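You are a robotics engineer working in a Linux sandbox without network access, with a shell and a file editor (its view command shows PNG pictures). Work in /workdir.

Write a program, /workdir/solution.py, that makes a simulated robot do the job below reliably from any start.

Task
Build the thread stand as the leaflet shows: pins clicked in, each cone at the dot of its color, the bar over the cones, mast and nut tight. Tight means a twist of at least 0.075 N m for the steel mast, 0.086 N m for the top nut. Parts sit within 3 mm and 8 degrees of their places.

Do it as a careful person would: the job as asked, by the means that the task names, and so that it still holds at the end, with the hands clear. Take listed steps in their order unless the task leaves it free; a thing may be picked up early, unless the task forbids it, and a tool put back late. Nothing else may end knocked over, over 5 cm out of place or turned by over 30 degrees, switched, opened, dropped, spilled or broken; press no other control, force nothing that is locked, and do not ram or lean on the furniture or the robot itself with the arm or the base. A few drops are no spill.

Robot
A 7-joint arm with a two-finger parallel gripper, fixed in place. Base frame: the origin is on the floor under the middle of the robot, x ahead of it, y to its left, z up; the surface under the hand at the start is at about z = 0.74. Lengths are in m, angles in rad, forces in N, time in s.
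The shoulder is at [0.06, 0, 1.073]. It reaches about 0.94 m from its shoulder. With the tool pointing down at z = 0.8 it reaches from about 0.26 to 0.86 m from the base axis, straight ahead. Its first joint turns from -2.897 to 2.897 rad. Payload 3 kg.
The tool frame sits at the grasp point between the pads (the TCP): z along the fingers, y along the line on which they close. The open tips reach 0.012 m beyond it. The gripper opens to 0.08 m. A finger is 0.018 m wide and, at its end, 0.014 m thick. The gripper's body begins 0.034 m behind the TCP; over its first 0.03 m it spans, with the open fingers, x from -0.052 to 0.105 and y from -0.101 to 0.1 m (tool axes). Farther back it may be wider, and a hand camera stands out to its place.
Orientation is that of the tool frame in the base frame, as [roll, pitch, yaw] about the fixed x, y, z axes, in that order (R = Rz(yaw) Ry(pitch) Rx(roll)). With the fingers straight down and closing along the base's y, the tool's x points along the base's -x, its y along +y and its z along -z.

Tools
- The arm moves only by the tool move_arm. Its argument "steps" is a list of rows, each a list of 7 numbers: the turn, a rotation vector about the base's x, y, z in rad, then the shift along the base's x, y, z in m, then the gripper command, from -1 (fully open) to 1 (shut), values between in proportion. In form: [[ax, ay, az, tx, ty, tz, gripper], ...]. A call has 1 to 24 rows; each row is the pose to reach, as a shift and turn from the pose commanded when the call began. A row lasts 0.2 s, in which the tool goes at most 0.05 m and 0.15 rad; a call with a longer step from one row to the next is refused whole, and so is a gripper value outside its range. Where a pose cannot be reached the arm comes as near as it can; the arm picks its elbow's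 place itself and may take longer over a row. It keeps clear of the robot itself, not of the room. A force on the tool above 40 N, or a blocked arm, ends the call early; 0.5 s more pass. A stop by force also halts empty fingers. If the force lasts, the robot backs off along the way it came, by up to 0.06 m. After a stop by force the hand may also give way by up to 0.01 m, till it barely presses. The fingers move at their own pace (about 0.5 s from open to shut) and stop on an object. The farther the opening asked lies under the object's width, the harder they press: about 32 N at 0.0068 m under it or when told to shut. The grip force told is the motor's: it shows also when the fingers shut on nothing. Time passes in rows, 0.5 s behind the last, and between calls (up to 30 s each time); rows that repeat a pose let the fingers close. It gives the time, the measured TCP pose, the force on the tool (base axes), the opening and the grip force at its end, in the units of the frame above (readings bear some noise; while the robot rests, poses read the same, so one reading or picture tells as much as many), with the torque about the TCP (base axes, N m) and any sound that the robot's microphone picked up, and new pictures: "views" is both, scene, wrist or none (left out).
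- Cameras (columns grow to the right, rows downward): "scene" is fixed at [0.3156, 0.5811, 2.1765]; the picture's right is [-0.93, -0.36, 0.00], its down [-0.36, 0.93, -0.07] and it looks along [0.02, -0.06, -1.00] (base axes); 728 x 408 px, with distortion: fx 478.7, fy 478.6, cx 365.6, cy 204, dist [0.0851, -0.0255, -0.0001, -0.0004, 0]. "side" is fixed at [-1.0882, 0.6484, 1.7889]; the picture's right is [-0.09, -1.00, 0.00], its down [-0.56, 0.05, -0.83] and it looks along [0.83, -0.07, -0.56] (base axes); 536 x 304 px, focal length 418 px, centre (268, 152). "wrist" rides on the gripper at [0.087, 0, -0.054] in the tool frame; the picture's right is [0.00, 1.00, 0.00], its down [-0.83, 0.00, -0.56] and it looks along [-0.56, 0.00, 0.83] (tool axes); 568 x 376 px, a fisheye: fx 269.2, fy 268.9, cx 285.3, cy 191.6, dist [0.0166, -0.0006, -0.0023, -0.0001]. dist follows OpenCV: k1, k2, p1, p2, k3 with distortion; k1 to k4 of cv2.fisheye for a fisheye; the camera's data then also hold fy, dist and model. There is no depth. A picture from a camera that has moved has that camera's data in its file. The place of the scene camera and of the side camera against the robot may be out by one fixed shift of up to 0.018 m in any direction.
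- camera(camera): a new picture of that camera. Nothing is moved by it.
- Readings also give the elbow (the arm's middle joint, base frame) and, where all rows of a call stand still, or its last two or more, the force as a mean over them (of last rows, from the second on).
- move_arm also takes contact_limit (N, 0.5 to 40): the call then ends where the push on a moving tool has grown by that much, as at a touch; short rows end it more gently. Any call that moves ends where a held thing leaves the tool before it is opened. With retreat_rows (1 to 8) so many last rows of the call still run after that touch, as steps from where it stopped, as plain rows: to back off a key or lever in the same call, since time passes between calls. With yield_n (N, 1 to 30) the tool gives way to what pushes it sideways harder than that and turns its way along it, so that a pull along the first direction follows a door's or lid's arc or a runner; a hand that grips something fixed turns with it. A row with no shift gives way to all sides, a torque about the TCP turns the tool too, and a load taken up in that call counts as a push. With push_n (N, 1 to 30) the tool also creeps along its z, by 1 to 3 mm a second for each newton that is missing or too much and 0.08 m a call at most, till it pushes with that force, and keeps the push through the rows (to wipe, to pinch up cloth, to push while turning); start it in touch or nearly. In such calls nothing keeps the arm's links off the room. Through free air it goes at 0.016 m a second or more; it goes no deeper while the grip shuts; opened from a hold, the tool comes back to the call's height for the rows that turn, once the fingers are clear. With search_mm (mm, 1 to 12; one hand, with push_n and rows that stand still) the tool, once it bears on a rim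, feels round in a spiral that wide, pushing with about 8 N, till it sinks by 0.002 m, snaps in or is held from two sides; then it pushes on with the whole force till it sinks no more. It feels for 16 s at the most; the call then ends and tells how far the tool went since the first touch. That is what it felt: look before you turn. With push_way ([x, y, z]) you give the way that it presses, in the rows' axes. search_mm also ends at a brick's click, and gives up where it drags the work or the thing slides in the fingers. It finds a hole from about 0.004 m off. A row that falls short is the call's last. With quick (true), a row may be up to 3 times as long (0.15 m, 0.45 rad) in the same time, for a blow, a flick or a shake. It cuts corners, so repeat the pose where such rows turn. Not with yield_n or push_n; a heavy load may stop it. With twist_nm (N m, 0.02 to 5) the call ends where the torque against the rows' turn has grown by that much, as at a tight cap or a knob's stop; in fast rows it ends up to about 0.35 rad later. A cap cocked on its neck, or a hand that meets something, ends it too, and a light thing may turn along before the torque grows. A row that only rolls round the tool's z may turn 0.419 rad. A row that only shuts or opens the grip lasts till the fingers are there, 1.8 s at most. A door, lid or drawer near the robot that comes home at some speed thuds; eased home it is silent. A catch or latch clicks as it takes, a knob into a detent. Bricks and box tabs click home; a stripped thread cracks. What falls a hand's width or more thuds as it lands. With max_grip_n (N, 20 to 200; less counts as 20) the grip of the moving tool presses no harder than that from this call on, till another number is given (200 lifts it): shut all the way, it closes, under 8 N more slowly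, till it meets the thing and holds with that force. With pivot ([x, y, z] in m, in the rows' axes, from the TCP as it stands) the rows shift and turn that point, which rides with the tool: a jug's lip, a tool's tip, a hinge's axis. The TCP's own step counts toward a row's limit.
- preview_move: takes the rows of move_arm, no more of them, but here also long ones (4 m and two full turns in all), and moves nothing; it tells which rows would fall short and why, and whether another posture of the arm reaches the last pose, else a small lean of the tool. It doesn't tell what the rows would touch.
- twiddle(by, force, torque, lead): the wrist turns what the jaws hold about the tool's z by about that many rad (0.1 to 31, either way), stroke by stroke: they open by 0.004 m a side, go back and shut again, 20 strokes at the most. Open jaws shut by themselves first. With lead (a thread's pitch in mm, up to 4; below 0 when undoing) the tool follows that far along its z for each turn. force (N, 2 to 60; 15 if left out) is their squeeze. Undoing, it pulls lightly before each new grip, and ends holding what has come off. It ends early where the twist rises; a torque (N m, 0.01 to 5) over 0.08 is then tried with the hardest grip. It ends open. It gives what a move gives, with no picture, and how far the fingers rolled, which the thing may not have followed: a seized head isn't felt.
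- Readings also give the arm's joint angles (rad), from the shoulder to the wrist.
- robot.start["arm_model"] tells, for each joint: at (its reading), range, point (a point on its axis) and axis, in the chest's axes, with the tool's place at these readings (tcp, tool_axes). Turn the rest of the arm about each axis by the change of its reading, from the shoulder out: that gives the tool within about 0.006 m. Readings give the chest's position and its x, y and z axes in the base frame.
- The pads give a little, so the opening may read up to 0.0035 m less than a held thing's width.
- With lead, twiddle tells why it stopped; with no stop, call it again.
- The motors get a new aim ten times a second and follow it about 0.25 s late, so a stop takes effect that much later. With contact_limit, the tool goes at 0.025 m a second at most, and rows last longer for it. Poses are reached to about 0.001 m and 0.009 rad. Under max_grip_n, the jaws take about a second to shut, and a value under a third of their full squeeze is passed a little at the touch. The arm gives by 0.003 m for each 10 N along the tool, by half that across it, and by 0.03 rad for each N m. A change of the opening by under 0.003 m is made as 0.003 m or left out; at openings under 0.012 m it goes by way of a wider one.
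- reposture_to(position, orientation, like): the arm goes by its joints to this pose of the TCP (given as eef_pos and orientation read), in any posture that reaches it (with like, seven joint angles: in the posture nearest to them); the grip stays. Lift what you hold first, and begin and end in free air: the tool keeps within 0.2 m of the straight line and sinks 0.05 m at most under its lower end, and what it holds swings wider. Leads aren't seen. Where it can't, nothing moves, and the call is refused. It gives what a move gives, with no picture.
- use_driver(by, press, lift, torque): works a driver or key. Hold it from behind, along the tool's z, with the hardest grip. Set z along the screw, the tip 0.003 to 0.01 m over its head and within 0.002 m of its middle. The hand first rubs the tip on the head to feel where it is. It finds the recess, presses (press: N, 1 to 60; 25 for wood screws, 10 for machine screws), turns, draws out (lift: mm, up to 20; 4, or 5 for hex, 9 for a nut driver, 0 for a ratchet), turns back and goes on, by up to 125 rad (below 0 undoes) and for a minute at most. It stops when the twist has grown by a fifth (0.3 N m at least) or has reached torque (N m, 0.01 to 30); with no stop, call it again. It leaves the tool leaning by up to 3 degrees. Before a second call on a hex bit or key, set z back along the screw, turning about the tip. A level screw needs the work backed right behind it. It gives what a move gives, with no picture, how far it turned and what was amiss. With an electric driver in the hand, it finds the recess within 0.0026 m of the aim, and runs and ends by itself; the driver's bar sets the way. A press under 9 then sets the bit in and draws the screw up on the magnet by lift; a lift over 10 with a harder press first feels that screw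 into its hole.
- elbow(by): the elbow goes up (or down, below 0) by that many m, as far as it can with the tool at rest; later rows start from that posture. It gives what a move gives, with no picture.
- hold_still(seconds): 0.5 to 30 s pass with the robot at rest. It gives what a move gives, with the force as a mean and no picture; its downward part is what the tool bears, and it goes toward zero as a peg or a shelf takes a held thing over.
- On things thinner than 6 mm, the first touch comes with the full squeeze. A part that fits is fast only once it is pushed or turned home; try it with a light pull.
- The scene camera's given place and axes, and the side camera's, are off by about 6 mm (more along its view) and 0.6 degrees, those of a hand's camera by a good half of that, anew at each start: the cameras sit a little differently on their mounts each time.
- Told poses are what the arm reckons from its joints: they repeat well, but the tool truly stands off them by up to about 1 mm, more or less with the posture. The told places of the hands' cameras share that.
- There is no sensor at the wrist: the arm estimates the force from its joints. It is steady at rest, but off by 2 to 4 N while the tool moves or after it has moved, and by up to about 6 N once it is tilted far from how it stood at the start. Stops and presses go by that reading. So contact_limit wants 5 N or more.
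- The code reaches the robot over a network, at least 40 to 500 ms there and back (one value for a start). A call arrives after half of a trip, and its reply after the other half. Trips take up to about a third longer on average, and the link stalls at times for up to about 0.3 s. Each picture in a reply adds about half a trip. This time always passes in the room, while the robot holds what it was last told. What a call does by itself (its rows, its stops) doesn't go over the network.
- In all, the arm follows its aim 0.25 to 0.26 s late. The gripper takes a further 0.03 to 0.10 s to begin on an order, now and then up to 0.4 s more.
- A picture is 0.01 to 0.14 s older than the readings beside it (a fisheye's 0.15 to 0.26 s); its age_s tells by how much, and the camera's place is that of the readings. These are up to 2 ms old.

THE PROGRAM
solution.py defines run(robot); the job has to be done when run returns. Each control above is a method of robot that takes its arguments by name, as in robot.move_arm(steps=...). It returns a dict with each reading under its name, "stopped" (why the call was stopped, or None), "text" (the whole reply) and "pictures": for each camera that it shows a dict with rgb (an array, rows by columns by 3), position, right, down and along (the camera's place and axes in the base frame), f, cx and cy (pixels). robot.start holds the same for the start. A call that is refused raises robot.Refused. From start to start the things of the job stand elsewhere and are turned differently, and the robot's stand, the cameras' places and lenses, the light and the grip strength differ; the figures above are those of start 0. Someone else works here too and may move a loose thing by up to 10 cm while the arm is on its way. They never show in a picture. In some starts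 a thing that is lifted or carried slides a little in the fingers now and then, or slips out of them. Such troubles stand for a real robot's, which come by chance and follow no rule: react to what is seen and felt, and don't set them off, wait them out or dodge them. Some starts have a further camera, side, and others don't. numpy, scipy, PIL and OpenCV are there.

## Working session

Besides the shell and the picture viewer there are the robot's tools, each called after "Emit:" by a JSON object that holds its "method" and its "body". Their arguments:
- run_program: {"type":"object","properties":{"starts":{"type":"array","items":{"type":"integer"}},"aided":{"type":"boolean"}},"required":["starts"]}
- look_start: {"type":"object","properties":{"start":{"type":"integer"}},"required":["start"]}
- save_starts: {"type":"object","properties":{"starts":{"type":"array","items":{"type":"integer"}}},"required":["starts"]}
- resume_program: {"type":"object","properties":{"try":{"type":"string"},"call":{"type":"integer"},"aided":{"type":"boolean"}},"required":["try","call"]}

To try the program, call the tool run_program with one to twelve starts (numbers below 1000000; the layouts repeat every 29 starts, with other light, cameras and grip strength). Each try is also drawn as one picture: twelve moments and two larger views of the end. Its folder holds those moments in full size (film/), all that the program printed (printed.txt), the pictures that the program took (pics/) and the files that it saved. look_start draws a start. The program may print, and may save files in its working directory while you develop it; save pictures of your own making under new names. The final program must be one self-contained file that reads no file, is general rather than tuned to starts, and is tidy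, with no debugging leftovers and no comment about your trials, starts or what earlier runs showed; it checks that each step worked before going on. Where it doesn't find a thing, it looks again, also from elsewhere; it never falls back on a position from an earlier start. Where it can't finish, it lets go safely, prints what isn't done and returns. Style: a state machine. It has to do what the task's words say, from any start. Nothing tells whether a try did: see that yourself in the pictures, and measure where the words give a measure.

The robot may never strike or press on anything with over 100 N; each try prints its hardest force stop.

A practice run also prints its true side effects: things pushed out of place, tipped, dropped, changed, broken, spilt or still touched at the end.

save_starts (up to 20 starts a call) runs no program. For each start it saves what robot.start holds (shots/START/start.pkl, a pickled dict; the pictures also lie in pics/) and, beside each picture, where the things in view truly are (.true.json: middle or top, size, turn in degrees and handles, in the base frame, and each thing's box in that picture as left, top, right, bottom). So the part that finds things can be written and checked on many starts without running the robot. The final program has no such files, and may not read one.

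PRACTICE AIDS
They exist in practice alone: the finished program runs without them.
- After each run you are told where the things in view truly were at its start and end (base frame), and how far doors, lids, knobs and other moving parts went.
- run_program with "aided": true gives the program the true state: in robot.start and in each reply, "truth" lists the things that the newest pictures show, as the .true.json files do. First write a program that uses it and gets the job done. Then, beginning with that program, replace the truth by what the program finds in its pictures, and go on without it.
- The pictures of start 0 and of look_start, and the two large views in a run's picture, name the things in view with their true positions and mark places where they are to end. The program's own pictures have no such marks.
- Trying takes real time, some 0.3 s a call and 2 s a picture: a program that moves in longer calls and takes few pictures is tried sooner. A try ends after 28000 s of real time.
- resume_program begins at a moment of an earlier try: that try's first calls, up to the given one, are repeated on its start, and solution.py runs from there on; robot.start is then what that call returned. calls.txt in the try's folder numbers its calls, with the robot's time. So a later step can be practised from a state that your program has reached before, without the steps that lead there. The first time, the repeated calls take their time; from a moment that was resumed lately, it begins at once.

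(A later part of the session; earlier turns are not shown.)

View /workdir/v/m0.png

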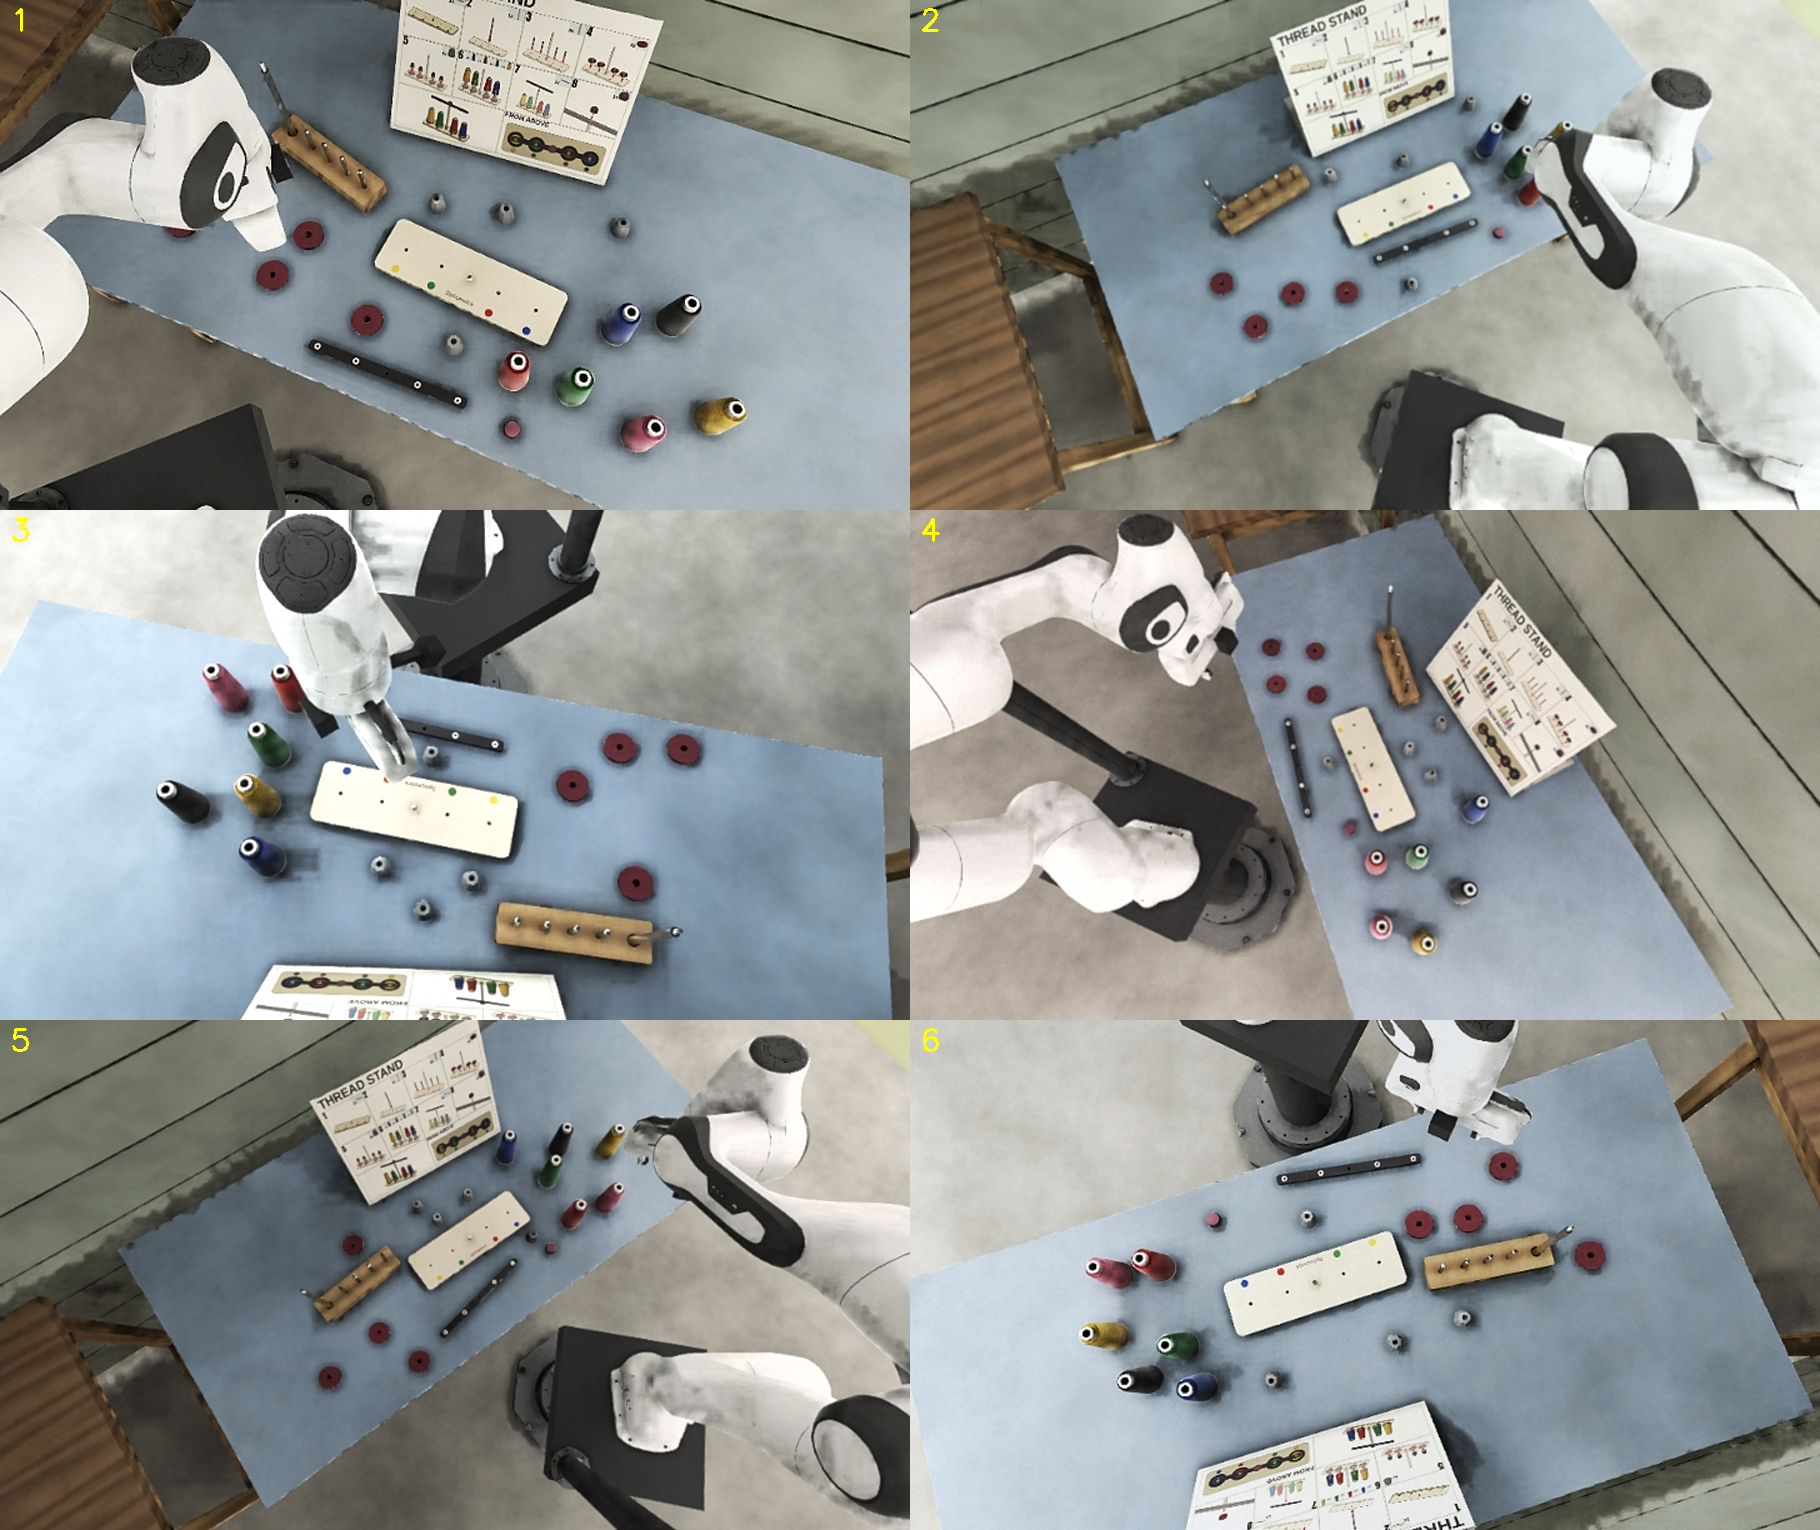

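View /workdir/v/m1.png

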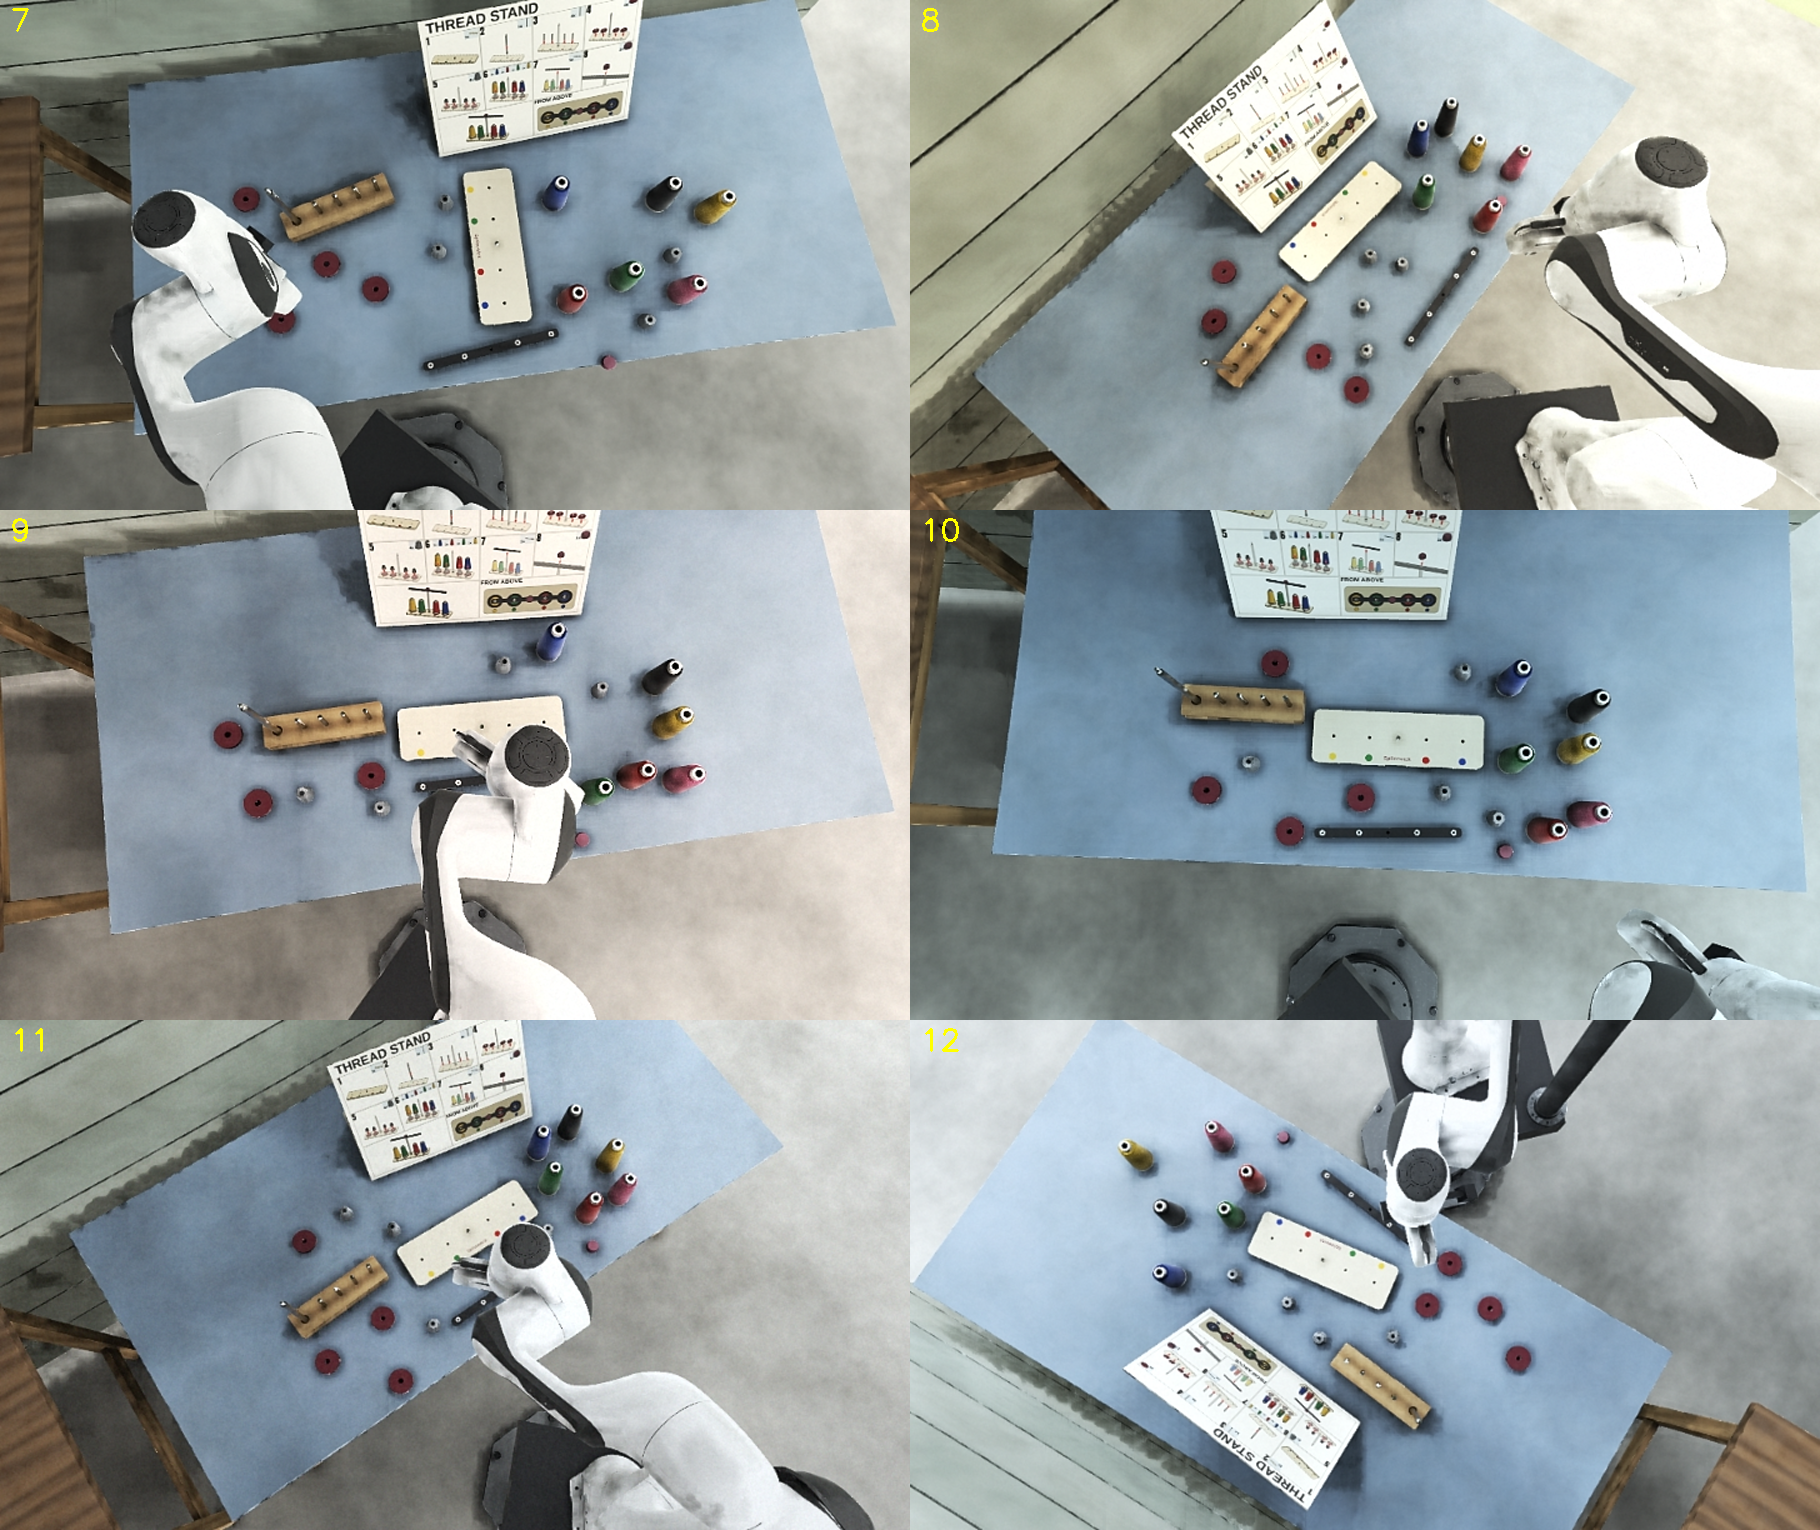

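View /workdir/v/m2.png

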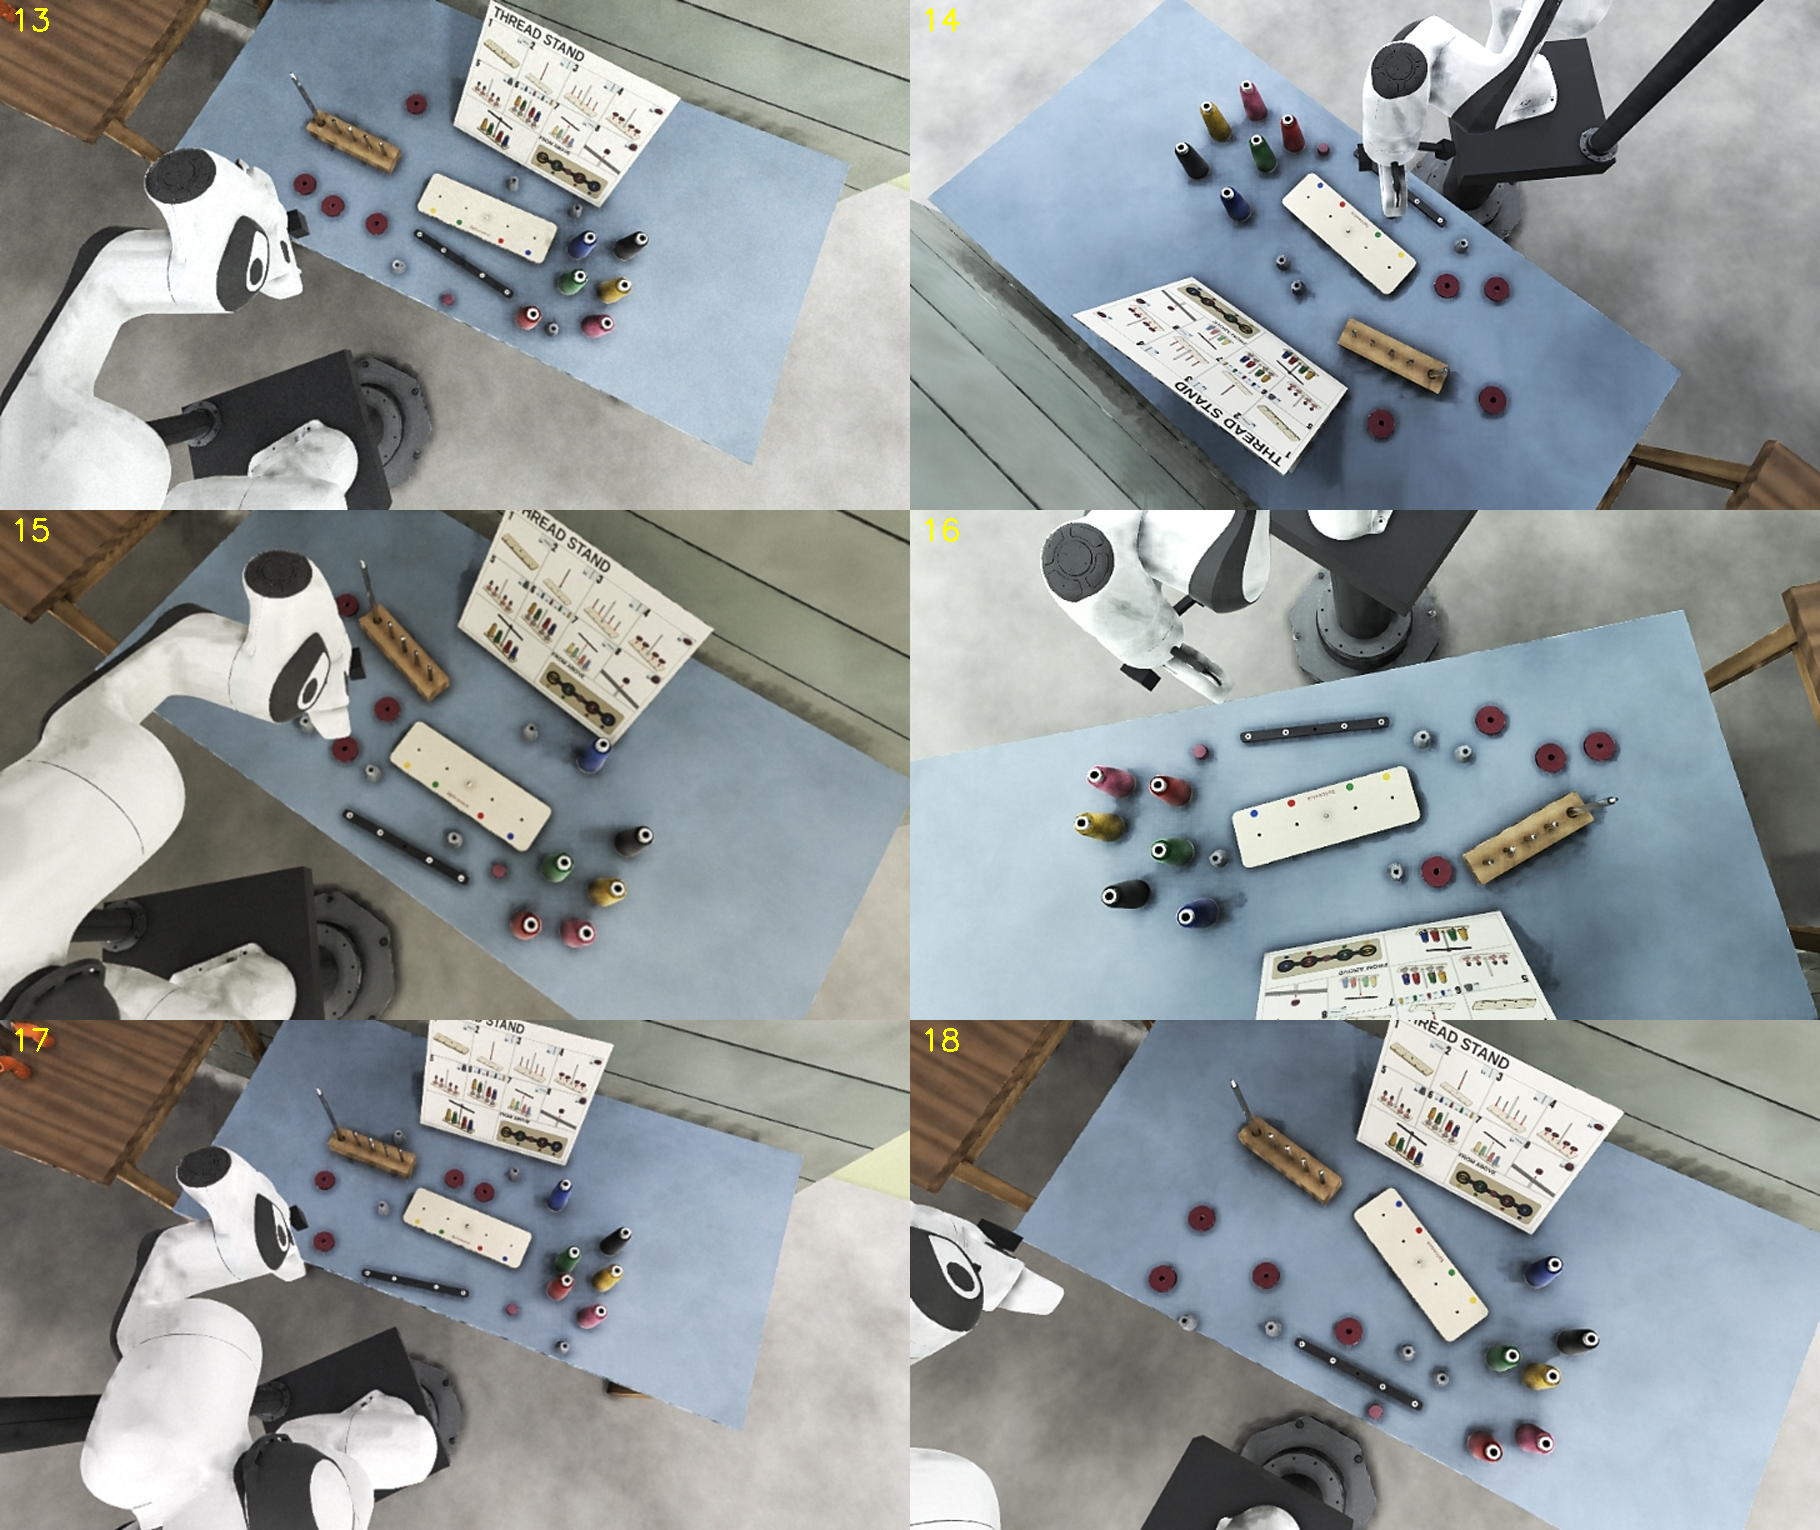

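Emit:
{"method": "save_starts", "body": {"starts": [20,21,22,23,24,25,26,27,28,29,30,31,32,33,34,35,36,37,38,39]}}

```text
shots/20: start.pkl, pics/000_scene.true.json, pics/000_wrist.true.json, pics/000_side.true.json
shots/21: start.pkl, pics/000_scene.true.json, pics/000_wrist.true.json, pics/000_side.true.json
shots/22: start.pkl, pics/000_scene.true.json, pics/000_wrist.true.json, pics/000_side.true.json
shots/23: start.pkl, pics/000_scene.true.json, pics/000_wrist.true.json, pics/000_side.true.json
shots/24: start.pkl, pics/000_scene.true.json, pics/000_wrist.true.json, pics/000_side.true.json
shots/25: start.pkl, pics/000_scene.true.json, pics/000_wrist.true.json, pics/000_side.true.json
shots/26: start.pkl, pics/000_scene.true.json, pics/000_wrist.true.json, pics/000_side.true.json
shots/27: start.pkl, pics/000_scene.true.json, pics/000_wrist.true.json, pics/000_side.true.json
shots/28: start.pkl, pics/000_scene.true.json, pics/000_wrist.true.json, pics/000_side.true.json
shots/29: start.pkl, pics/000_scene.true.json, pics/000_wrist.true.json, pics/000_side.true.json
shots/30: start.pkl, pics/000_scene.true.json, pics/000_wrist.true.json, pics/000_side.true.json
shots/31: start.pkl, pics/000_scene.true.json, pics/000_wrist.true.json, pics/000_side.true.json
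shots/32: start.pkl, pics/000_scene.true.json, pics/000_wrist.true.json, pics/000_side.true.json
shots/33: start.pkl, pics/000_scene.true.json, pics/000_wrist.true.json, pics/000_side.true.json
shots/34: start.pkl, pics/000_scene.true.json, pics/000_wrist.true.json, pics/000_side.true.json
shots/35: start.pkl, pics/000_scene.true.json, pics/000_wrist.true.json, pics/000_side.true.json
shots/36: start.pkl, pics/000_scene.true.json, pics/000_wrist.true.json, pics/000_side.true.json
shots/37: start.pkl, pics/000_scene.true.json, pics/000_wrist.true.json, pics/000_side.true.json
shots/38: start.pkl, pics/000_scene.true.json, pics/000_wrist.true.json, pics/000_side.true.json
shots/39: start.pkl, pics/000_scene.true.json, pics/000_wrist.true.json, pics/000_side.true.json
```

```bash
cd /workdir && cat > tab.py <<'E'
import pickle, json, glob, numpy as np
names=set()
for s in range(40):
    st=pickle.load(open(f'shots/{s}/start.pkl','rb'))
    t=json.load(open(f'shots/{s}/pics/000_scene.true.json'))['things']
    for x in t: names.add((x['name'],tuple(x['size'])))
    b=[x for x in t if x['name']=='thread stand base']
    sc=st['pictures']['scene']; w=st['pictures']['wrist']
    print(s, st['eef_pos'], st['orientation'], 'chest',st['chest position'][2], 'base',b and (b[0]['centre'],b[0]['yaw']), 'cam',np.round(sc['position'],2), sc['f'], w['f'], w['rgb'].shape[:2], w['model'], 'side' in st['pictures'], len(t))
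for n in sorted(names): print(n)
E
python3 tab.py
```

```text
0 [0.2737, 0.3793, 0.988] [-3.14, 0.0, -3.14] chest 1.0729 base ([0.347, 0.417, 0.754], -45.0) cam [0.32 0.58 2.18] 478.7 269.2 (376, 568) fisheye True 16
1 [0.314, 0.4059, 1.0148] [3.142, 0.0, 3.142] chest 1.0729 base ([0.57, 0.273, 0.754], -49.0) cam [ 0.41 -0.07  1.81] 506.0 269.2 (376, 568) fisheye True 16
2 [0.5398, 0.06, 1.0496] [3.141, 0.0, -3.142] chest 1.0728 base ([0.547, 0.353, 0.754], -47.0) cam [0.09 0.31 1.82] 359.9 269.2 (376, 568) fisheye True 16
3 [0.3726, 0.379, 1.0768] [3.141, 0.0, 3.142] chest 1.073 base ([0.346, 0.417, 0.754], -45.0) cam [0.45 0.66 1.72] 485.5 269.2 (376, 568) fisheye True 16
4 [0.0769, 0.412, 1.0727] [3.14, -0.002, 3.141] chest 1.073 base ([0.402, 0.423, 0.754], -44.0) cam [0.54 0.07 1.8 ] 347.2 269.2 (376, 568) fisheye True 16
5 [0.4591, 0.1277, 1.0657] [3.141, -0.002, 3.14] chest 1.0731 base ([0.347, 0.488, 0.754], -45.0) cam [-0.    0.46  1.84] 344.3 269.2 (376, 568) fisheye True 16
6 [0.2362, 0.4777, 0.9858] [-3.142, 0.0, -3.141] chest 1.073 base ([0.532, 0.375, 0.754], -46.0) cam [0.62 0.53 1.85] 470.2 269.2 (376, 568) fisheye True 16
7 [0.2397, 0.4688, 1.0425] [3.142, 0.0, -3.142] chest 1.0733 base ([0.573, 0.222, 0.754], -137.0) cam [0.28 0.09 1.95] 471.5 269.2 (376, 568) fisheye True 16
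8 [0.3979, 0.0406, 1.0401] [-3.142, 0.002, 3.142] chest 1.0731 base ([0.601, 0.396, 0.754], 131.0) cam [0.2  0.39 1.75] 361.1 269.2 (376, 568) fisheye True 16
9 [0.4425, 0.2323, 0.9851] [-3.141, 0.0, 3.141] chest 1.0727 base ([0.539, 0.34, 0.754], -49.0) cam [0.3  0.25 1.86] 451.7 269.2 (376, 568) fisheye True 16
10 [0.5159, -0.0207, 1.0812] [-3.14, 0.0, -3.138] chest 1.073 base ([0.523, 0.452, 0.754], -45.0) cam [0.36 0.36 1.81] 440.3 269.2 (376, 568) fisheye True 16
11 [0.3764, 0.3053, 1.0375] [3.142, 0.0, 3.142] chest 1.0729 base ([0.558, 0.408, 0.754], -47.0) cam [0.12 0.35 2.16] 502.1 269.2 (376, 568) fisheye True 16
12 [0.2294, 0.3939, 1.076] [-3.141, 0.0, 3.141] chest 1.0731 base ([0.412, 0.396, 0.754], -37.0) cam [0.35 0.6  2.25] 535.3 269.2 (376, 568) fisheye True 16
13 [0.1935, 0.3816, 1.0586] [-3.14, -0.002, -3.141] chest 1.0729 base ([0.576, 0.402, 0.754], -44.0) cam [0.41 0.11 1.77] 354.8 269.2 (376, 568) fisheye True 16
14 [0.3686, 0.3154, 1.005] [-3.142, 0.0, -3.142] chest 1.073 base ([0.448, 0.335, 0.754], -48.0) cam [0.45 0.69 1.79] 384.2 269.2 (376, 568) fisheye True 16
15 [0.3092, 0.438, 1.0248] [3.142, 0.0, -3.141] chest 1.073 base ([0.505, 0.317, 0.754], -45.0) cam [0.43 0.06 1.81] 432.2 269.2 (376, 568) fisheye True 16
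16 [0.5435, 0.0604, 1.0434] [-3.142, -0.002, 3.142] chest 1.0732 base ([0.593, 0.318, 0.754], -41.0) cam [0.63 0.44 1.86] 481.9 269.2 (376, 568) fisheye True 16
17 [0.0573, 0.4138, 1.0015] [-3.14, 0.0, 3.142] chest 1.0731 base ([0.432, 0.381, 0.754], -48.0) cam [0.24 0.02 1.8 ] 337.1 269.2 (376, 568) fisheye True 16
18 [0.3195, 0.4603, 1.0865] [3.14, 0.0, 3.14] chest 1.0728 base ([0.669, -0.017, 0.754], 63.0) cam [ 0.42 -0.04  1.81] 423.6 269.2 (376, 568) fisheye True 16
19 [0.4258, 0.145, 1.0398] [3.141, 0.0, -3.141] chest 1.073 base ([0.484, 0.436, 0.754], -44.0) cam [0.12 0.5  1.82] 304.6 269.2 (376, 568) fisheye True 16
20 [0.2472, 0.5011, 1.0087] [3.142, 0.0, 3.141] chest 1.073 base ([0.657, 0.398, 0.754], 135.0) cam [ 0.5  -0.03  1.78] 376.7 269.2 (376, 568) fisheye True 16
21 [-0.0317, 0.4711, 1.0061] [3.141, 0.0, -3.141] chest 1.073 base ([0.473, 0.455, 0.754], -50.0) cam [0.18 0.19 1.82] 516.3 269.2 (376, 568) fisheye True 16
22 [0.4128, 0.3268, 1.0782] [3.141, 0.0, 3.141] chest 1.0729 base ([0.577, 0.363, 0.754], -42.0) cam [0.84 0.36 1.81] 371.2 269.2 (376, 568) fisheye True 16
23 [0.3965, 0.0559, 1.0727] [3.142, -0.002, 3.14] chest 1.0728 base ([0.533, 0.32, 0.754], -46.0) cam [0.34 0.2  1.83] 423.0 269.2 (376, 568) fisheye True 16
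24 [0.1217, 0.3786, 1.0721] [-3.142, 0.0, -3.141] chest 1.073 base ([0.573, 0.238, 0.754], -43.0) cam [0.37 0.1  1.84] 411.9 269.2 (376, 568) fisheye True 16
25 [0.0331, 0.4041, 0.9903] [-3.14, 0.002, -3.142] chest 1.0732 base ([0.631, 0.51, 0.754], -46.0) cam [0.32 0.23 1.85] 500.5 269.2 (376, 568) fisheye True 16
26 [0.35, 0.4365, 1.0451] [-3.14, -0.002, -3.141] chest 1.0731 base ([0.488, 0.276, 0.754], -45.0) cam [0.27 0.44 2.24] 460.3 269.2 (376, 568) fisheye True 16
27 [0.0937, 0.3989, 1.026] [-3.141, 0.0, -3.142] chest 1.073 base ([0.514, 0.387, 0.754], 136.0) cam [0.52 0.11 1.85] 360.2 269.2 (376, 568) fisheye True 16
28 [0.2527, 0.3124, 1.0067] [-3.142, 0.0, 3.141] chest 1.0728 base ([0.35, 0.54, 0.754], 0.0) cam [0.08 0.33 1.83] 302.5 269.2 (376, 568) fisheye True 16
29 [0.1707, 0.4763, 1.0066] [3.142, 0.0, -3.141] chest 1.0729 base ([0.347, 0.417, 0.754], -45.0) cam [0.23 0.88 2.11] 496.2 269.2 (376, 568) fisheye True 16
30 [0.4135, 0.3491, 0.9935] [-3.142, 0.0, 3.14] chest 1.0731 base ([0.57, 0.273, 0.754], -49.0) cam [0.62 0.24 2.23] 527.2 269.2 (376, 568) fisheye True 16
31 [0.4201, 0.0403, 1.075] [3.141, 0.002, -3.14] chest 1.0729 base ([0.547, 0.353, 0.754], -47.0) cam [0.4  0.15 1.87] 409.2 269.2 (376, 568) fisheye True 16
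32 [-0.0004, 0.4073, 1.0528] [-3.14, 0.0, -3.142] chest 1.073 base ([0.347, 0.417, 0.754], -45.0) cam [0.19 0.34 1.76] 512.5 269.2 (376, 568) fisheye True 16
33 [-0.0643, 0.4529, 1.0227] [-3.141, 0.0, -3.142] chest 1.0729 base ([0.402, 0.423, 0.754], -44.0) cam [0.52 0.09 1.81] 341.8 269.2 (376, 568) fisheye True 16
34 [-0.0946, 0.4338, 1.0715] [3.14, 0.0, -3.14] chest 1.073 base ([0.346, 0.488, 0.754], -45.0) cam [0.07 0.34 1.86] 535.3 269.2 (376, 568) fisheye True 16
35 [0.3922, 0.2692, 1.0116] [3.142, 0.0, 3.142] chest 1.073 base ([0.532, 0.375, 0.754], -46.0) cam [0.33 0.31 1.84] 535.3 269.2 (376, 568) fisheye True 16
36 [0.5394, 0.0678, 1.0106] [-3.142, 0.0, 3.142] chest 1.073 base ([0.573, 0.222, 0.754], -137.0) cam [ 0.37 -0.02  1.95] 386.6 269.2 (376, 568) fisheye True 16
37 [0.3892, 0.1292, 1.0864] [-3.14, 0.004, -3.14] chest 1.0731 base ([0.601, 0.396, 0.754], 131.0) cam [0.37 0.01 2.1 ] 535.3 269.2 (376, 568) fisheye True 16
38 [0.4748, 0.0993, 1.0118] [-3.141, 0.0, -3.142] chest 1.073 base ([0.539, 0.34, 0.754], -49.0) cam [0.44 0.07 1.83] 388.8 269.2 (376, 568) fisheye True 16
39 [0.4201, 0.2429, 1.0435] [-3.141, 0.002, -3.14] chest 1.0729 base ([0.523, 0.452, 0.754], -45.0) cam [0.4  0.22 1.74] 463.5 269.2 (376, 568) fisheye True 16
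('blue thread cone', (0.051, 0.051, 0.113))
('cone holder', (0.032, 0.032, 0.032))
('felt pad', (0.054, 0.054, 0.008))
('green thread cone', (0.051, 0.051, 0.113))
('red thread cone', (0.051, 0.051, 0.113))
('spool pin', (0.009, 0.009, 0.085))
('thread guide bar', (0.28, 0.018, 0.01))
('thread stand base', (0.33, 0.104, 0.028))
('yellow thread cone', (0.051, 0.051, 0.113))
```

```bash
cd /workdir && cat > tab2.py <<'E'
import pickle, json, glob, numpy as np
for s in range(29):
    t=json.load(open(f'shots/{s}/pics/000_scene.true.json'))['things']
    t2=json.load(open(f'shots/{s}/pics/000_wrist.true.json'))['things']
    t3=json.load(open(f'shots/{s}/pics/000_side.true.json'))['things']
    out=[]
    seen=set()
    for x in sorted(t+t2+t3,key=lambda x:x['name']):
        c=x['centre']; k=(x['name'],tuple(c))
        if k in seen: continue
        seen.add(k)
        n={'thread stand base':'B','felt pad':'p','cone holder':'h','spool pin':'pin','thread guide bar':'bar'}.get(x['name'],x['name'][:2])
        out.append(f"{n}:{np.hypot(c[0]-0.06,c[1]):.2f}/{np.degrees(np.arctan2(c[1],c[0]-0.06)):.0f}")
    print(s,' '.join(out))
E
python3 tab2.py
```

```text
0 bl:0.76/31 h:0.54/91 h:0.44/71 h:0.61/40 h:0.40/37 p:0.65/102 p:0.85/82 p:0.62/58 p:0.50/84 gr:0.56/31 re:0.41/24 pin:0.61/75 pin:0.64/78 bar:0.33/65 B:0.51/55 ye:0.52/16
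1 bl:0.71/8 h:0.48/22 h:0.84/18 h:0.72/31 h:0.67/40 p:0.42/40 p:0.54/59 p:0.46/65 p:0.57/82 gr:0.59/4 re:0.52/10 pin:0.64/52 pin:0.66/55 bar:0.37/29 B:0.58/28 ye:0.78/-6
2 bl:0.72/16 h:0.74/48 h:0.71/33 h:0.40/44 h:0.86/18 p:0.57/71 p:0.60/82 p:0.47/62 p:0.72/78 gr:0.67/10 re:0.60/6 pin:0.78/54 pin:0.78/57 bar:0.49/34 B:0.60/36 ye:0.75/3
3 bl:0.64/35 h:0.67/57 h:0.41/59 h:0.60/51 h:0.63/64 p:0.52/97 p:0.53/85 p:0.60/105 p:0.71/85 gr:0.48/25 re:0.38/21 pin:0.71/69 pin:0.72/72 bar:0.36/57 B:0.51/56 ye:0.56/29
4 bl:0.74/34 h:0.76/53 h:0.65/51 h:0.45/58 h:0.67/43 p:0.57/78 p:0.65/96 p:0.54/90 p:0.69/85 gr:0.59/25 re:0.49/24 pin:0.74/62 pin:0.75/65 bar:0.39/65 B:0.54/51 ye:0.62/8
5 bl:0.69/38 h:0.67/61 h:0.65/51 h:0.46/46 h:0.73/61 p:0.78/99 p:0.56/95 p:0.82/74 p:0.67/89 gr:0.58/32 re:0.45/31 pin:0.71/75 pin:0.73/78 bar:0.46/73 B:0.57/60 ye:0.62/15
6 bl:0.78/21 h:0.77/58 h:0.75/48 h:0.77/30 h:0.48/40 p:0.61/79 p:0.84/76 p:0.58/60 p:0.62/68 gr:0.71/17 re:0.58/10 pin:0.67/58 pin:0.69/62 bar:0.41/53 B:0.60/38 ye:0.73/7
7 bl:0.69/15 h:0.64/35 h:0.72/-6 h:0.58/-11 h:0.53/36 p:0.47/52 p:0.76/69 p:0.50/75 p:0.55/61 gr:0.61/-2 re:0.51/4 pin:0.67/47 pin:0.66/51 bar:0.35/17 B:0.56/23 ye:0.84/-6
8 bl:0.74/15 h:0.44/59 h:0.49/33 h:0.56/38 h:0.50/49 p:0.43/70 p:0.53/64 p:0.81/57 p:0.78/65 gr:0.60/19 re:0.50/7 pin:0.64/56 pin:0.65/60 bar:0.38/29 B:0.67/36 ye:0.66/6
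9 bl:0.77/25 h:0.57/73 h:0.72/32 h:0.47/60 h:0.71/16 p:0.37/52 p:0.61/80 p:0.53/59 p:0.75/77 gr:0.51/10 re:0.57/5 pin:0.64/56 pin:0.65/59 bar:0.48/34 B:0.59/35 ye:0.70/4
10 bl:0.80/29 h:0.65/70 h:0.80/36 h:0.56/35 h:0.54/23 p:0.50/68 p:0.53/51 p:0.64/79 p:0.83/62 gr:0.66/25 re:0.56/15 pin:0.73/61 pin:0.74/64 bar:0.47/46 B:0.65/44 ye:0.72/17
11 bl:0.78/21 h:0.85/55 h:0.52/59 h:0.58/23 h:0.75/51 p:0.51/75 p:0.67/77 p:0.88/62 p:0.62/65 gr:0.69/20 re:0.61/14 pin:0.70/59 pin:0.71/63 bar:0.49/39 B:0.64/39 ye:0.74/9
12 bl:0.77/27 h:0.65/46 h:0.67/35 h:0.64/68 h:0.69/55 p:0.47/81 p:0.71/92 p:0.59/89 p:0.57/75 gr:0.58/26 re:0.50/22 pin:0.72/61 pin:0.73/64 bar:0.38/54 B:0.53/48 ye:0.70/6
13 bl:0.74/20 h:0.76/37 h:0.80/26 h:0.57/10 h:0.45/52 p:0.54/61 p:0.58/73 p:0.64/79 p:0.87/59 gr:0.67/16 re:0.54/16 pin:0.71/62 pin:0.73/65 bar:0.53/37 B:0.65/38 ye:0.73/11
14 bl:0.68/22 h:0.68/42 h:0.41/46 h:0.41/71 h:0.67/36 p:0.50/82 p:0.51/69 p:0.83/65 p:0.73/81 gr:0.58/14 re:0.51/11 pin:0.69/55 pin:0.69/59 bar:0.35/42 B:0.51/41 ye:0.67/5
15 bl:0.77/25 h:0.45/56 h:0.52/74 h:0.45/28 h:0.71/35 p:0.48/64 p:0.65/82 p:0.59/59 p:0.81/72 gr:0.59/12 re:0.50/4 pin:0.68/53 pin:0.70/57 bar:0.37/36 B:0.55/35 ye:0.66/6
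16 bl:0.83/16 h:0.55/57 h:0.73/16 h:0.73/41 h:0.50/51 p:0.52/66 p:0.68/78 p:0.74/47 p:0.64/70 gr:0.74/10 re:0.65/6 pin:0.75/53 pin:0.74/56 bar:0.46/27 B:0.62/31 ye:0.76/0
17 bl:0.71/30 h:0.76/66 h:0.55/70 h:0.46/0 h:0.72/40 p:0.67/83 p:0.50/88 p:0.65/45 p:0.66/53 gr:0.59/19 re:0.53/15 pin:0.68/65 pin:0.69/68 bar:0.35/57 B:0.53/46 ye:0.64/10
18 bl:0.74/-19 h:0.44/49 h:0.44/-10 h:0.40/27 h:0.45/-20 p:0.55/52 p:0.65/41 p:0.42/6 p:0.51/29 gr:0.56/-25 re:0.44/-39 pin:0.70/19 pin:0.73/22 bar:0.35/-1 B:0.61/-2 ye:0.60/-32
19 bl:0.77/27 h:0.74/41 h:0.51/22 h:0.41/69 h:0.60/66 p:0.61/81 p:0.72/87 p:0.51/75 p:0.79/57 gr:0.63/24 re:0.53/16 pin:0.71/63 pin:0.72/67 bar:0.44/42 B:0.61/46 ye:0.68/5
20 bl:0.78/16 h:0.48/61 h:0.57/55 h:0.52/34 h:0.57/20 p:0.57/28 p:0.53/81 p:0.56/44 p:0.67/76 gr:0.69/15 re:0.55/9 pin:0.72/57 pin:0.73/60 bar:0.45/32 B:0.72/34 ye:0.73/5
21 bl:0.69/26 h:0.54/84 h:0.52/61 h:0.57/70 h:0.49/43 p:0.81/61 p:0.69/83 p:0.78/51 p:0.71/92 gr:0.61/20 re:0.52/20 pin:0.74/69 pin:0.76/71 bar:0.42/48 B:0.61/48 ye:0.70/7
22 bl:0.76/14 h:0.45/43 h:0.44/66 h:0.75/41 h:0.57/1 p:0.55/72 p:0.63/84 p:0.79/55 p:0.58/58 gr:0.67/13 re:0.57/17 pin:0.69/55 pin:0.70/58 bar:0.42/32 B:0.63/35 ye:0.76/2
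23 bl:0.75/25 h:0.46/46 h:0.72/34 h:0.59/-8 h:0.50/21 p:0.61/73 p:0.54/64 p:0.52/78 p:0.46/65 gr:0.65/8 re:0.55/5 pin:0.64/55 pin:0.66/58 bar:0.38/41 B:0.57/34 ye:0.81/2
24 bl:0.74/16 h:0.40/5 h:0.58/57 h:0.56/47 h:0.75/10 p:0.39/45 p:0.46/60 p:0.67/34 p:0.53/75 gr:0.68/4 re:0.61/-0 pin:0.65/53 pin:0.65/57 bar:0.42/18 B:0.57/25 ye:0.85/-5
25 bl:0.84/24 h:0.71/67 h:0.65/25 h:0.48/72 h:0.63/51 p:0.65/35 p:0.70/84 p:0.63/77 p:0.61/67 gr:0.77/20 re:0.55/13 pin:0.79/58 pin:0.79/61 bar:0.49/50 B:0.77/42 ye:0.77/11
26 bl:0.67/13 h:0.63/27 h:0.65/23 h:0.44/16 h:0.38/33 p:0.34/67 p:0.75/77 p:0.50/58 p:0.52/74 gr:0.58/7 re:0.48/-3 pin:0.67/56 pin:0.68/59 bar:0.33/30 B:0.51/33 ye:0.65/-2
27 bl:0.82/30 h:0.76/51 h:0.71/45 h:0.57/11 h:0.79/41 p:0.50/66 p:0.62/81 p:0.85/59 p:0.61/69 gr:0.73/18 re:0.62/18 pin:0.68/60 pin:0.70/63 bar:0.48/39 B:0.60/40 ye:0.87/11
28 bl:0.78/60 h:0.74/75 h:0.48/63 h:0.71/65 h:0.66/31 p:0.56/51 p:0.38/92 p:0.42/80 p:0.58/105 gr:0.80/40 re:0.66/39 pin:0.72/81 pin:0.72/84 bar:0.49/49 B:0.61/62 ye:0.89/32
```

Emit:
{"method": "look_start", "body": {"start": 7}}

```text
time_s: 0.0
eef_pos: [0.2397, 0.4688, 1.0425]
orientation: [3.142, 0.0, -3.142]
ft_force: [0.0, 0.0, 0.0]
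moment: [0.0, 0.0, 0.0]
gripper_width: 0.08
grasp_force: 0.1
joint angles: [1.18, -0.103, 0.026, 2.265, 0.003, 0.979, 1.203]
elbow: [0.0769, 0.0471, 1.3959]
chest position: [-0.0001, -0.0, 1.0733]
chest axes: [[1.0, -0.0002, 0.0], [0.0002, 1.0, 0.0], [0.0, 0.0, 1.0]]
pictures: runs/003_start7/pics/000_scene.png, runs/003_start7/pics/000_wrist.png, runs/003_start7/pics/000_side.png
```

```bash
cd /workdir && mkdir -p dev && cat > dev/lib0.py <<'E'
import numpy as np, cv2, pickle
from scipy.spatial.transform import Rotation as Rot

def cam_R(p): return np.array([p['right'],p['down'],p['along']],float)
def project(p,X):
    X=np.asarray(X,float); c=(X-np.asarray(p['position']))@cam_R(p).T
    fy=p.get('fy',p['f']); d=p.get('dist')
    if p.get('model')=='fisheye':
        r=np.hypot(c[...,0],c[...,1]); th=np.arctan2(r,c[...,2]); t2=th*th
        s=th*(1+t2*(d[0]+t2*(d[1]+t2*(d[2]+t2*d[3]))))/np.maximum(r,1e-12)
        x,y=c[...,0]*s,c[...,1]*s
    else:
        x,y=c[...,0]/c[...,2],c[...,1]/c[...,2]
        if d is not None:
            r2=x*x+y*y; k=1+r2*(d[0]+r2*(d[1]+r2*d[4]))
            x,y=x*k+2*d[2]*x*y+d[3]*(r2+2*x*x), y*k+d[2]*(r2+2*y*y)+2*d[3]*x*y
    return np.stack([p['cx']+p['f']*x,p['cy']+fy*y],-1)
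def ray(p,uv):
    uv=np.asarray(uv,float); fy=p.get('fy',p['f']); d=p.get('dist')
    x=(uv[...,0]-p['cx'])/p['f']; y=(uv[...,1]-p['cy'])/fy
    if p.get('model')=='fisheye':
        rd=np.hypot(x,y); th=rd.copy()
        for _ in range(8):
            t2=th*th; th=rd/(1+t2*(d[0]+t2*(d[1]+t2*(d[2]+t2*d[3]))))
        s=np.sin(th)/np.maximum(rd,1e-12); c=np.stack([x*s,y*s,np.cos(th)],-1)
    else:
        x0,y0=x,y
        if d is not None:
            for _ in range(10):
                r2=x*x+y*y; k=1+r2*(d[0]+r2*(d[1]+r2*d[4]))
                x,y=(x0-2*d[2]*x*y-d[3]*(r2+2*x*x))/k,(y0-d[2]*(r2+2*y*y)-2*d[3]*x*y)/k
        c=np.stack([x,y,np.ones_like(x)],-1); c/=np.linalg.norm(c,axis=-1,keepdims=True)
    return c@cam_R(p)
def onplane(p,uv,z):
    d=ray(p,uv); o=np.asarray(p['position']); return o+d*((z-o[2])/d[...,2])[...,None]
def down(yaw,tilt=0.0):
    """yaw: direction the camera looks (tool -x)."""
    return (Rot.from_euler('z',yaw)*Rot.from_euler('y',-tilt)).as_matrix()@np.diag([-1.,1,-1])
class Arm:
    def __init__(s,robot):
        s.r=robot; s.last=robot.start; s.sync(); s.g=-1; s.log=[]
    def meas(s):
        return np.array(s.last['eef_pos']),Rot.from_euler('xyz',s.last['orientation']).as_matrix()
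    def sync(s): s.p,s.R=s.meas()
    def note(s,o,tag=''):
        s.last=o
        print(tag,'t',o['time_s'],'cmd',np.round(s.p,4),'pos',o['eef_pos'],o['orientation'],'F',o['ft_force'],'M',o['moment'],'w',o['gripper_width'],o['grasp_force'],'stop',o['stopped'])
        extra=[l for l in o['text'].split('\n') if l.split(':')[0] not in ('time_s','eef_pos','orientation','ft_force','moment','gripper_width','grasp_force','joint angles','elbow','chest position','chest axes')]
        if extra: print('    ',extra)
        if o.get('pictures'):
            s.log.append({k:v for k,v in o.items()}); pickle.dump(s.log,open('log.pkl','wb'))
        return o
    def go(s,p=None,R=None,g=None,step=0.04,hold=0,tag='',**kw):
        p=s.p if p is None else np.array(p,float); R=s.R if R is None else R
        if g is not None: s.g=g
        views=kw.pop('views',None)
        while True:
            rv=Rot.from_matrix(R@s.R.T).as_rotvec(); d=p-s.p
            n=max(1,int(np.ceil(max(np.linalg.norm(d)/step,np.linalg.norm(rv)/0.14))))
            m=min(n,24-hold)
            rows=[[*(rv*(i+1)/n),*(d*(i+1)/n),s.g] for i in range(m)]
            if m==n: rows+=[rows[-1]]*hold
            rows=[[float(x) for x in r] for r in rows]
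            k=dict(kw)
            if views and m==n: k['views']=views
            o=s.r.move_arm(steps=rows,**k)
            s.p=s.p+d*m/n; s.R=Rot.from_rotvec(rv*m/n).as_matrix()@s.R
            s.note(o,tag)
            if o['stopped'] or 'push_n' in kw or 'yield_n' in kw: s.sync(); return o
            if m==n: return o
    def shot(s,c='wrist'):
        o=s.r.camera(camera=c); s.log.append(dict(o)); pickle.dump(s.log,open('log.pkl','wb')); return o['pictures'][c]
def campose(cpos,yaw,pitch):
    """tool pose so wrist camera is at cpos, looks toward yaw, tilted by tool tilt"""
    R=down(yaw,pitch); return np.array(cpos)-R@np.array([0.087,0,-0.054]),R
E
python3 - <<'E'
import sys; sys.path.insert(0,'dev')
from lib0 import *
st=pickle.load(open('shots/0/start.pkl','rb')); p=st['pictures']['scene']
print(onplane(p,np.array([[760,448],[932,754]])/2.5,0.745))
for z in (0.9,0.95,1.0,1.05): print(z,onplane(p,np.array([[590,490],[800,868]])/2.5,z))
print(onplane(p,np.array([[991,623],[997,658],[1003,694],[1009,734],[1015,776]])/2.5,0.77))
print(onplane(p,np.array([[1034,257]])/2.5,0.76))
E
```

```text
[[0.54974517 0.48776691 0.745     ]
 [0.22674097 0.75220329 0.745     ]]
0.9 [[0.67572792 0.60474885 0.9       ]
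 [0.32279892 0.89143213 0.9       ]]
0.95 [[0.66162185 0.60382253 0.95      ]
 [0.32251694 0.87927654 0.95      ]]
1.0 [[0.64751578 0.60289622 1.        ]
 [0.32223496 0.86712095 1.        ]]
1.05 [[0.63340972 0.6019699  1.05      ]
 [0.32195298 0.85496537 1.05      ]]
[[0.2180298  0.58361066 0.77      ]
 [0.19710102 0.61904338 0.77      ]
 [0.17589479 0.65534979 0.77      ]
 [0.15322029 0.69570254 0.77      ]
 [0.12992942 0.73787635 0.77      ]]
[[0.32515644 0.15653786 0.76      ]]
```

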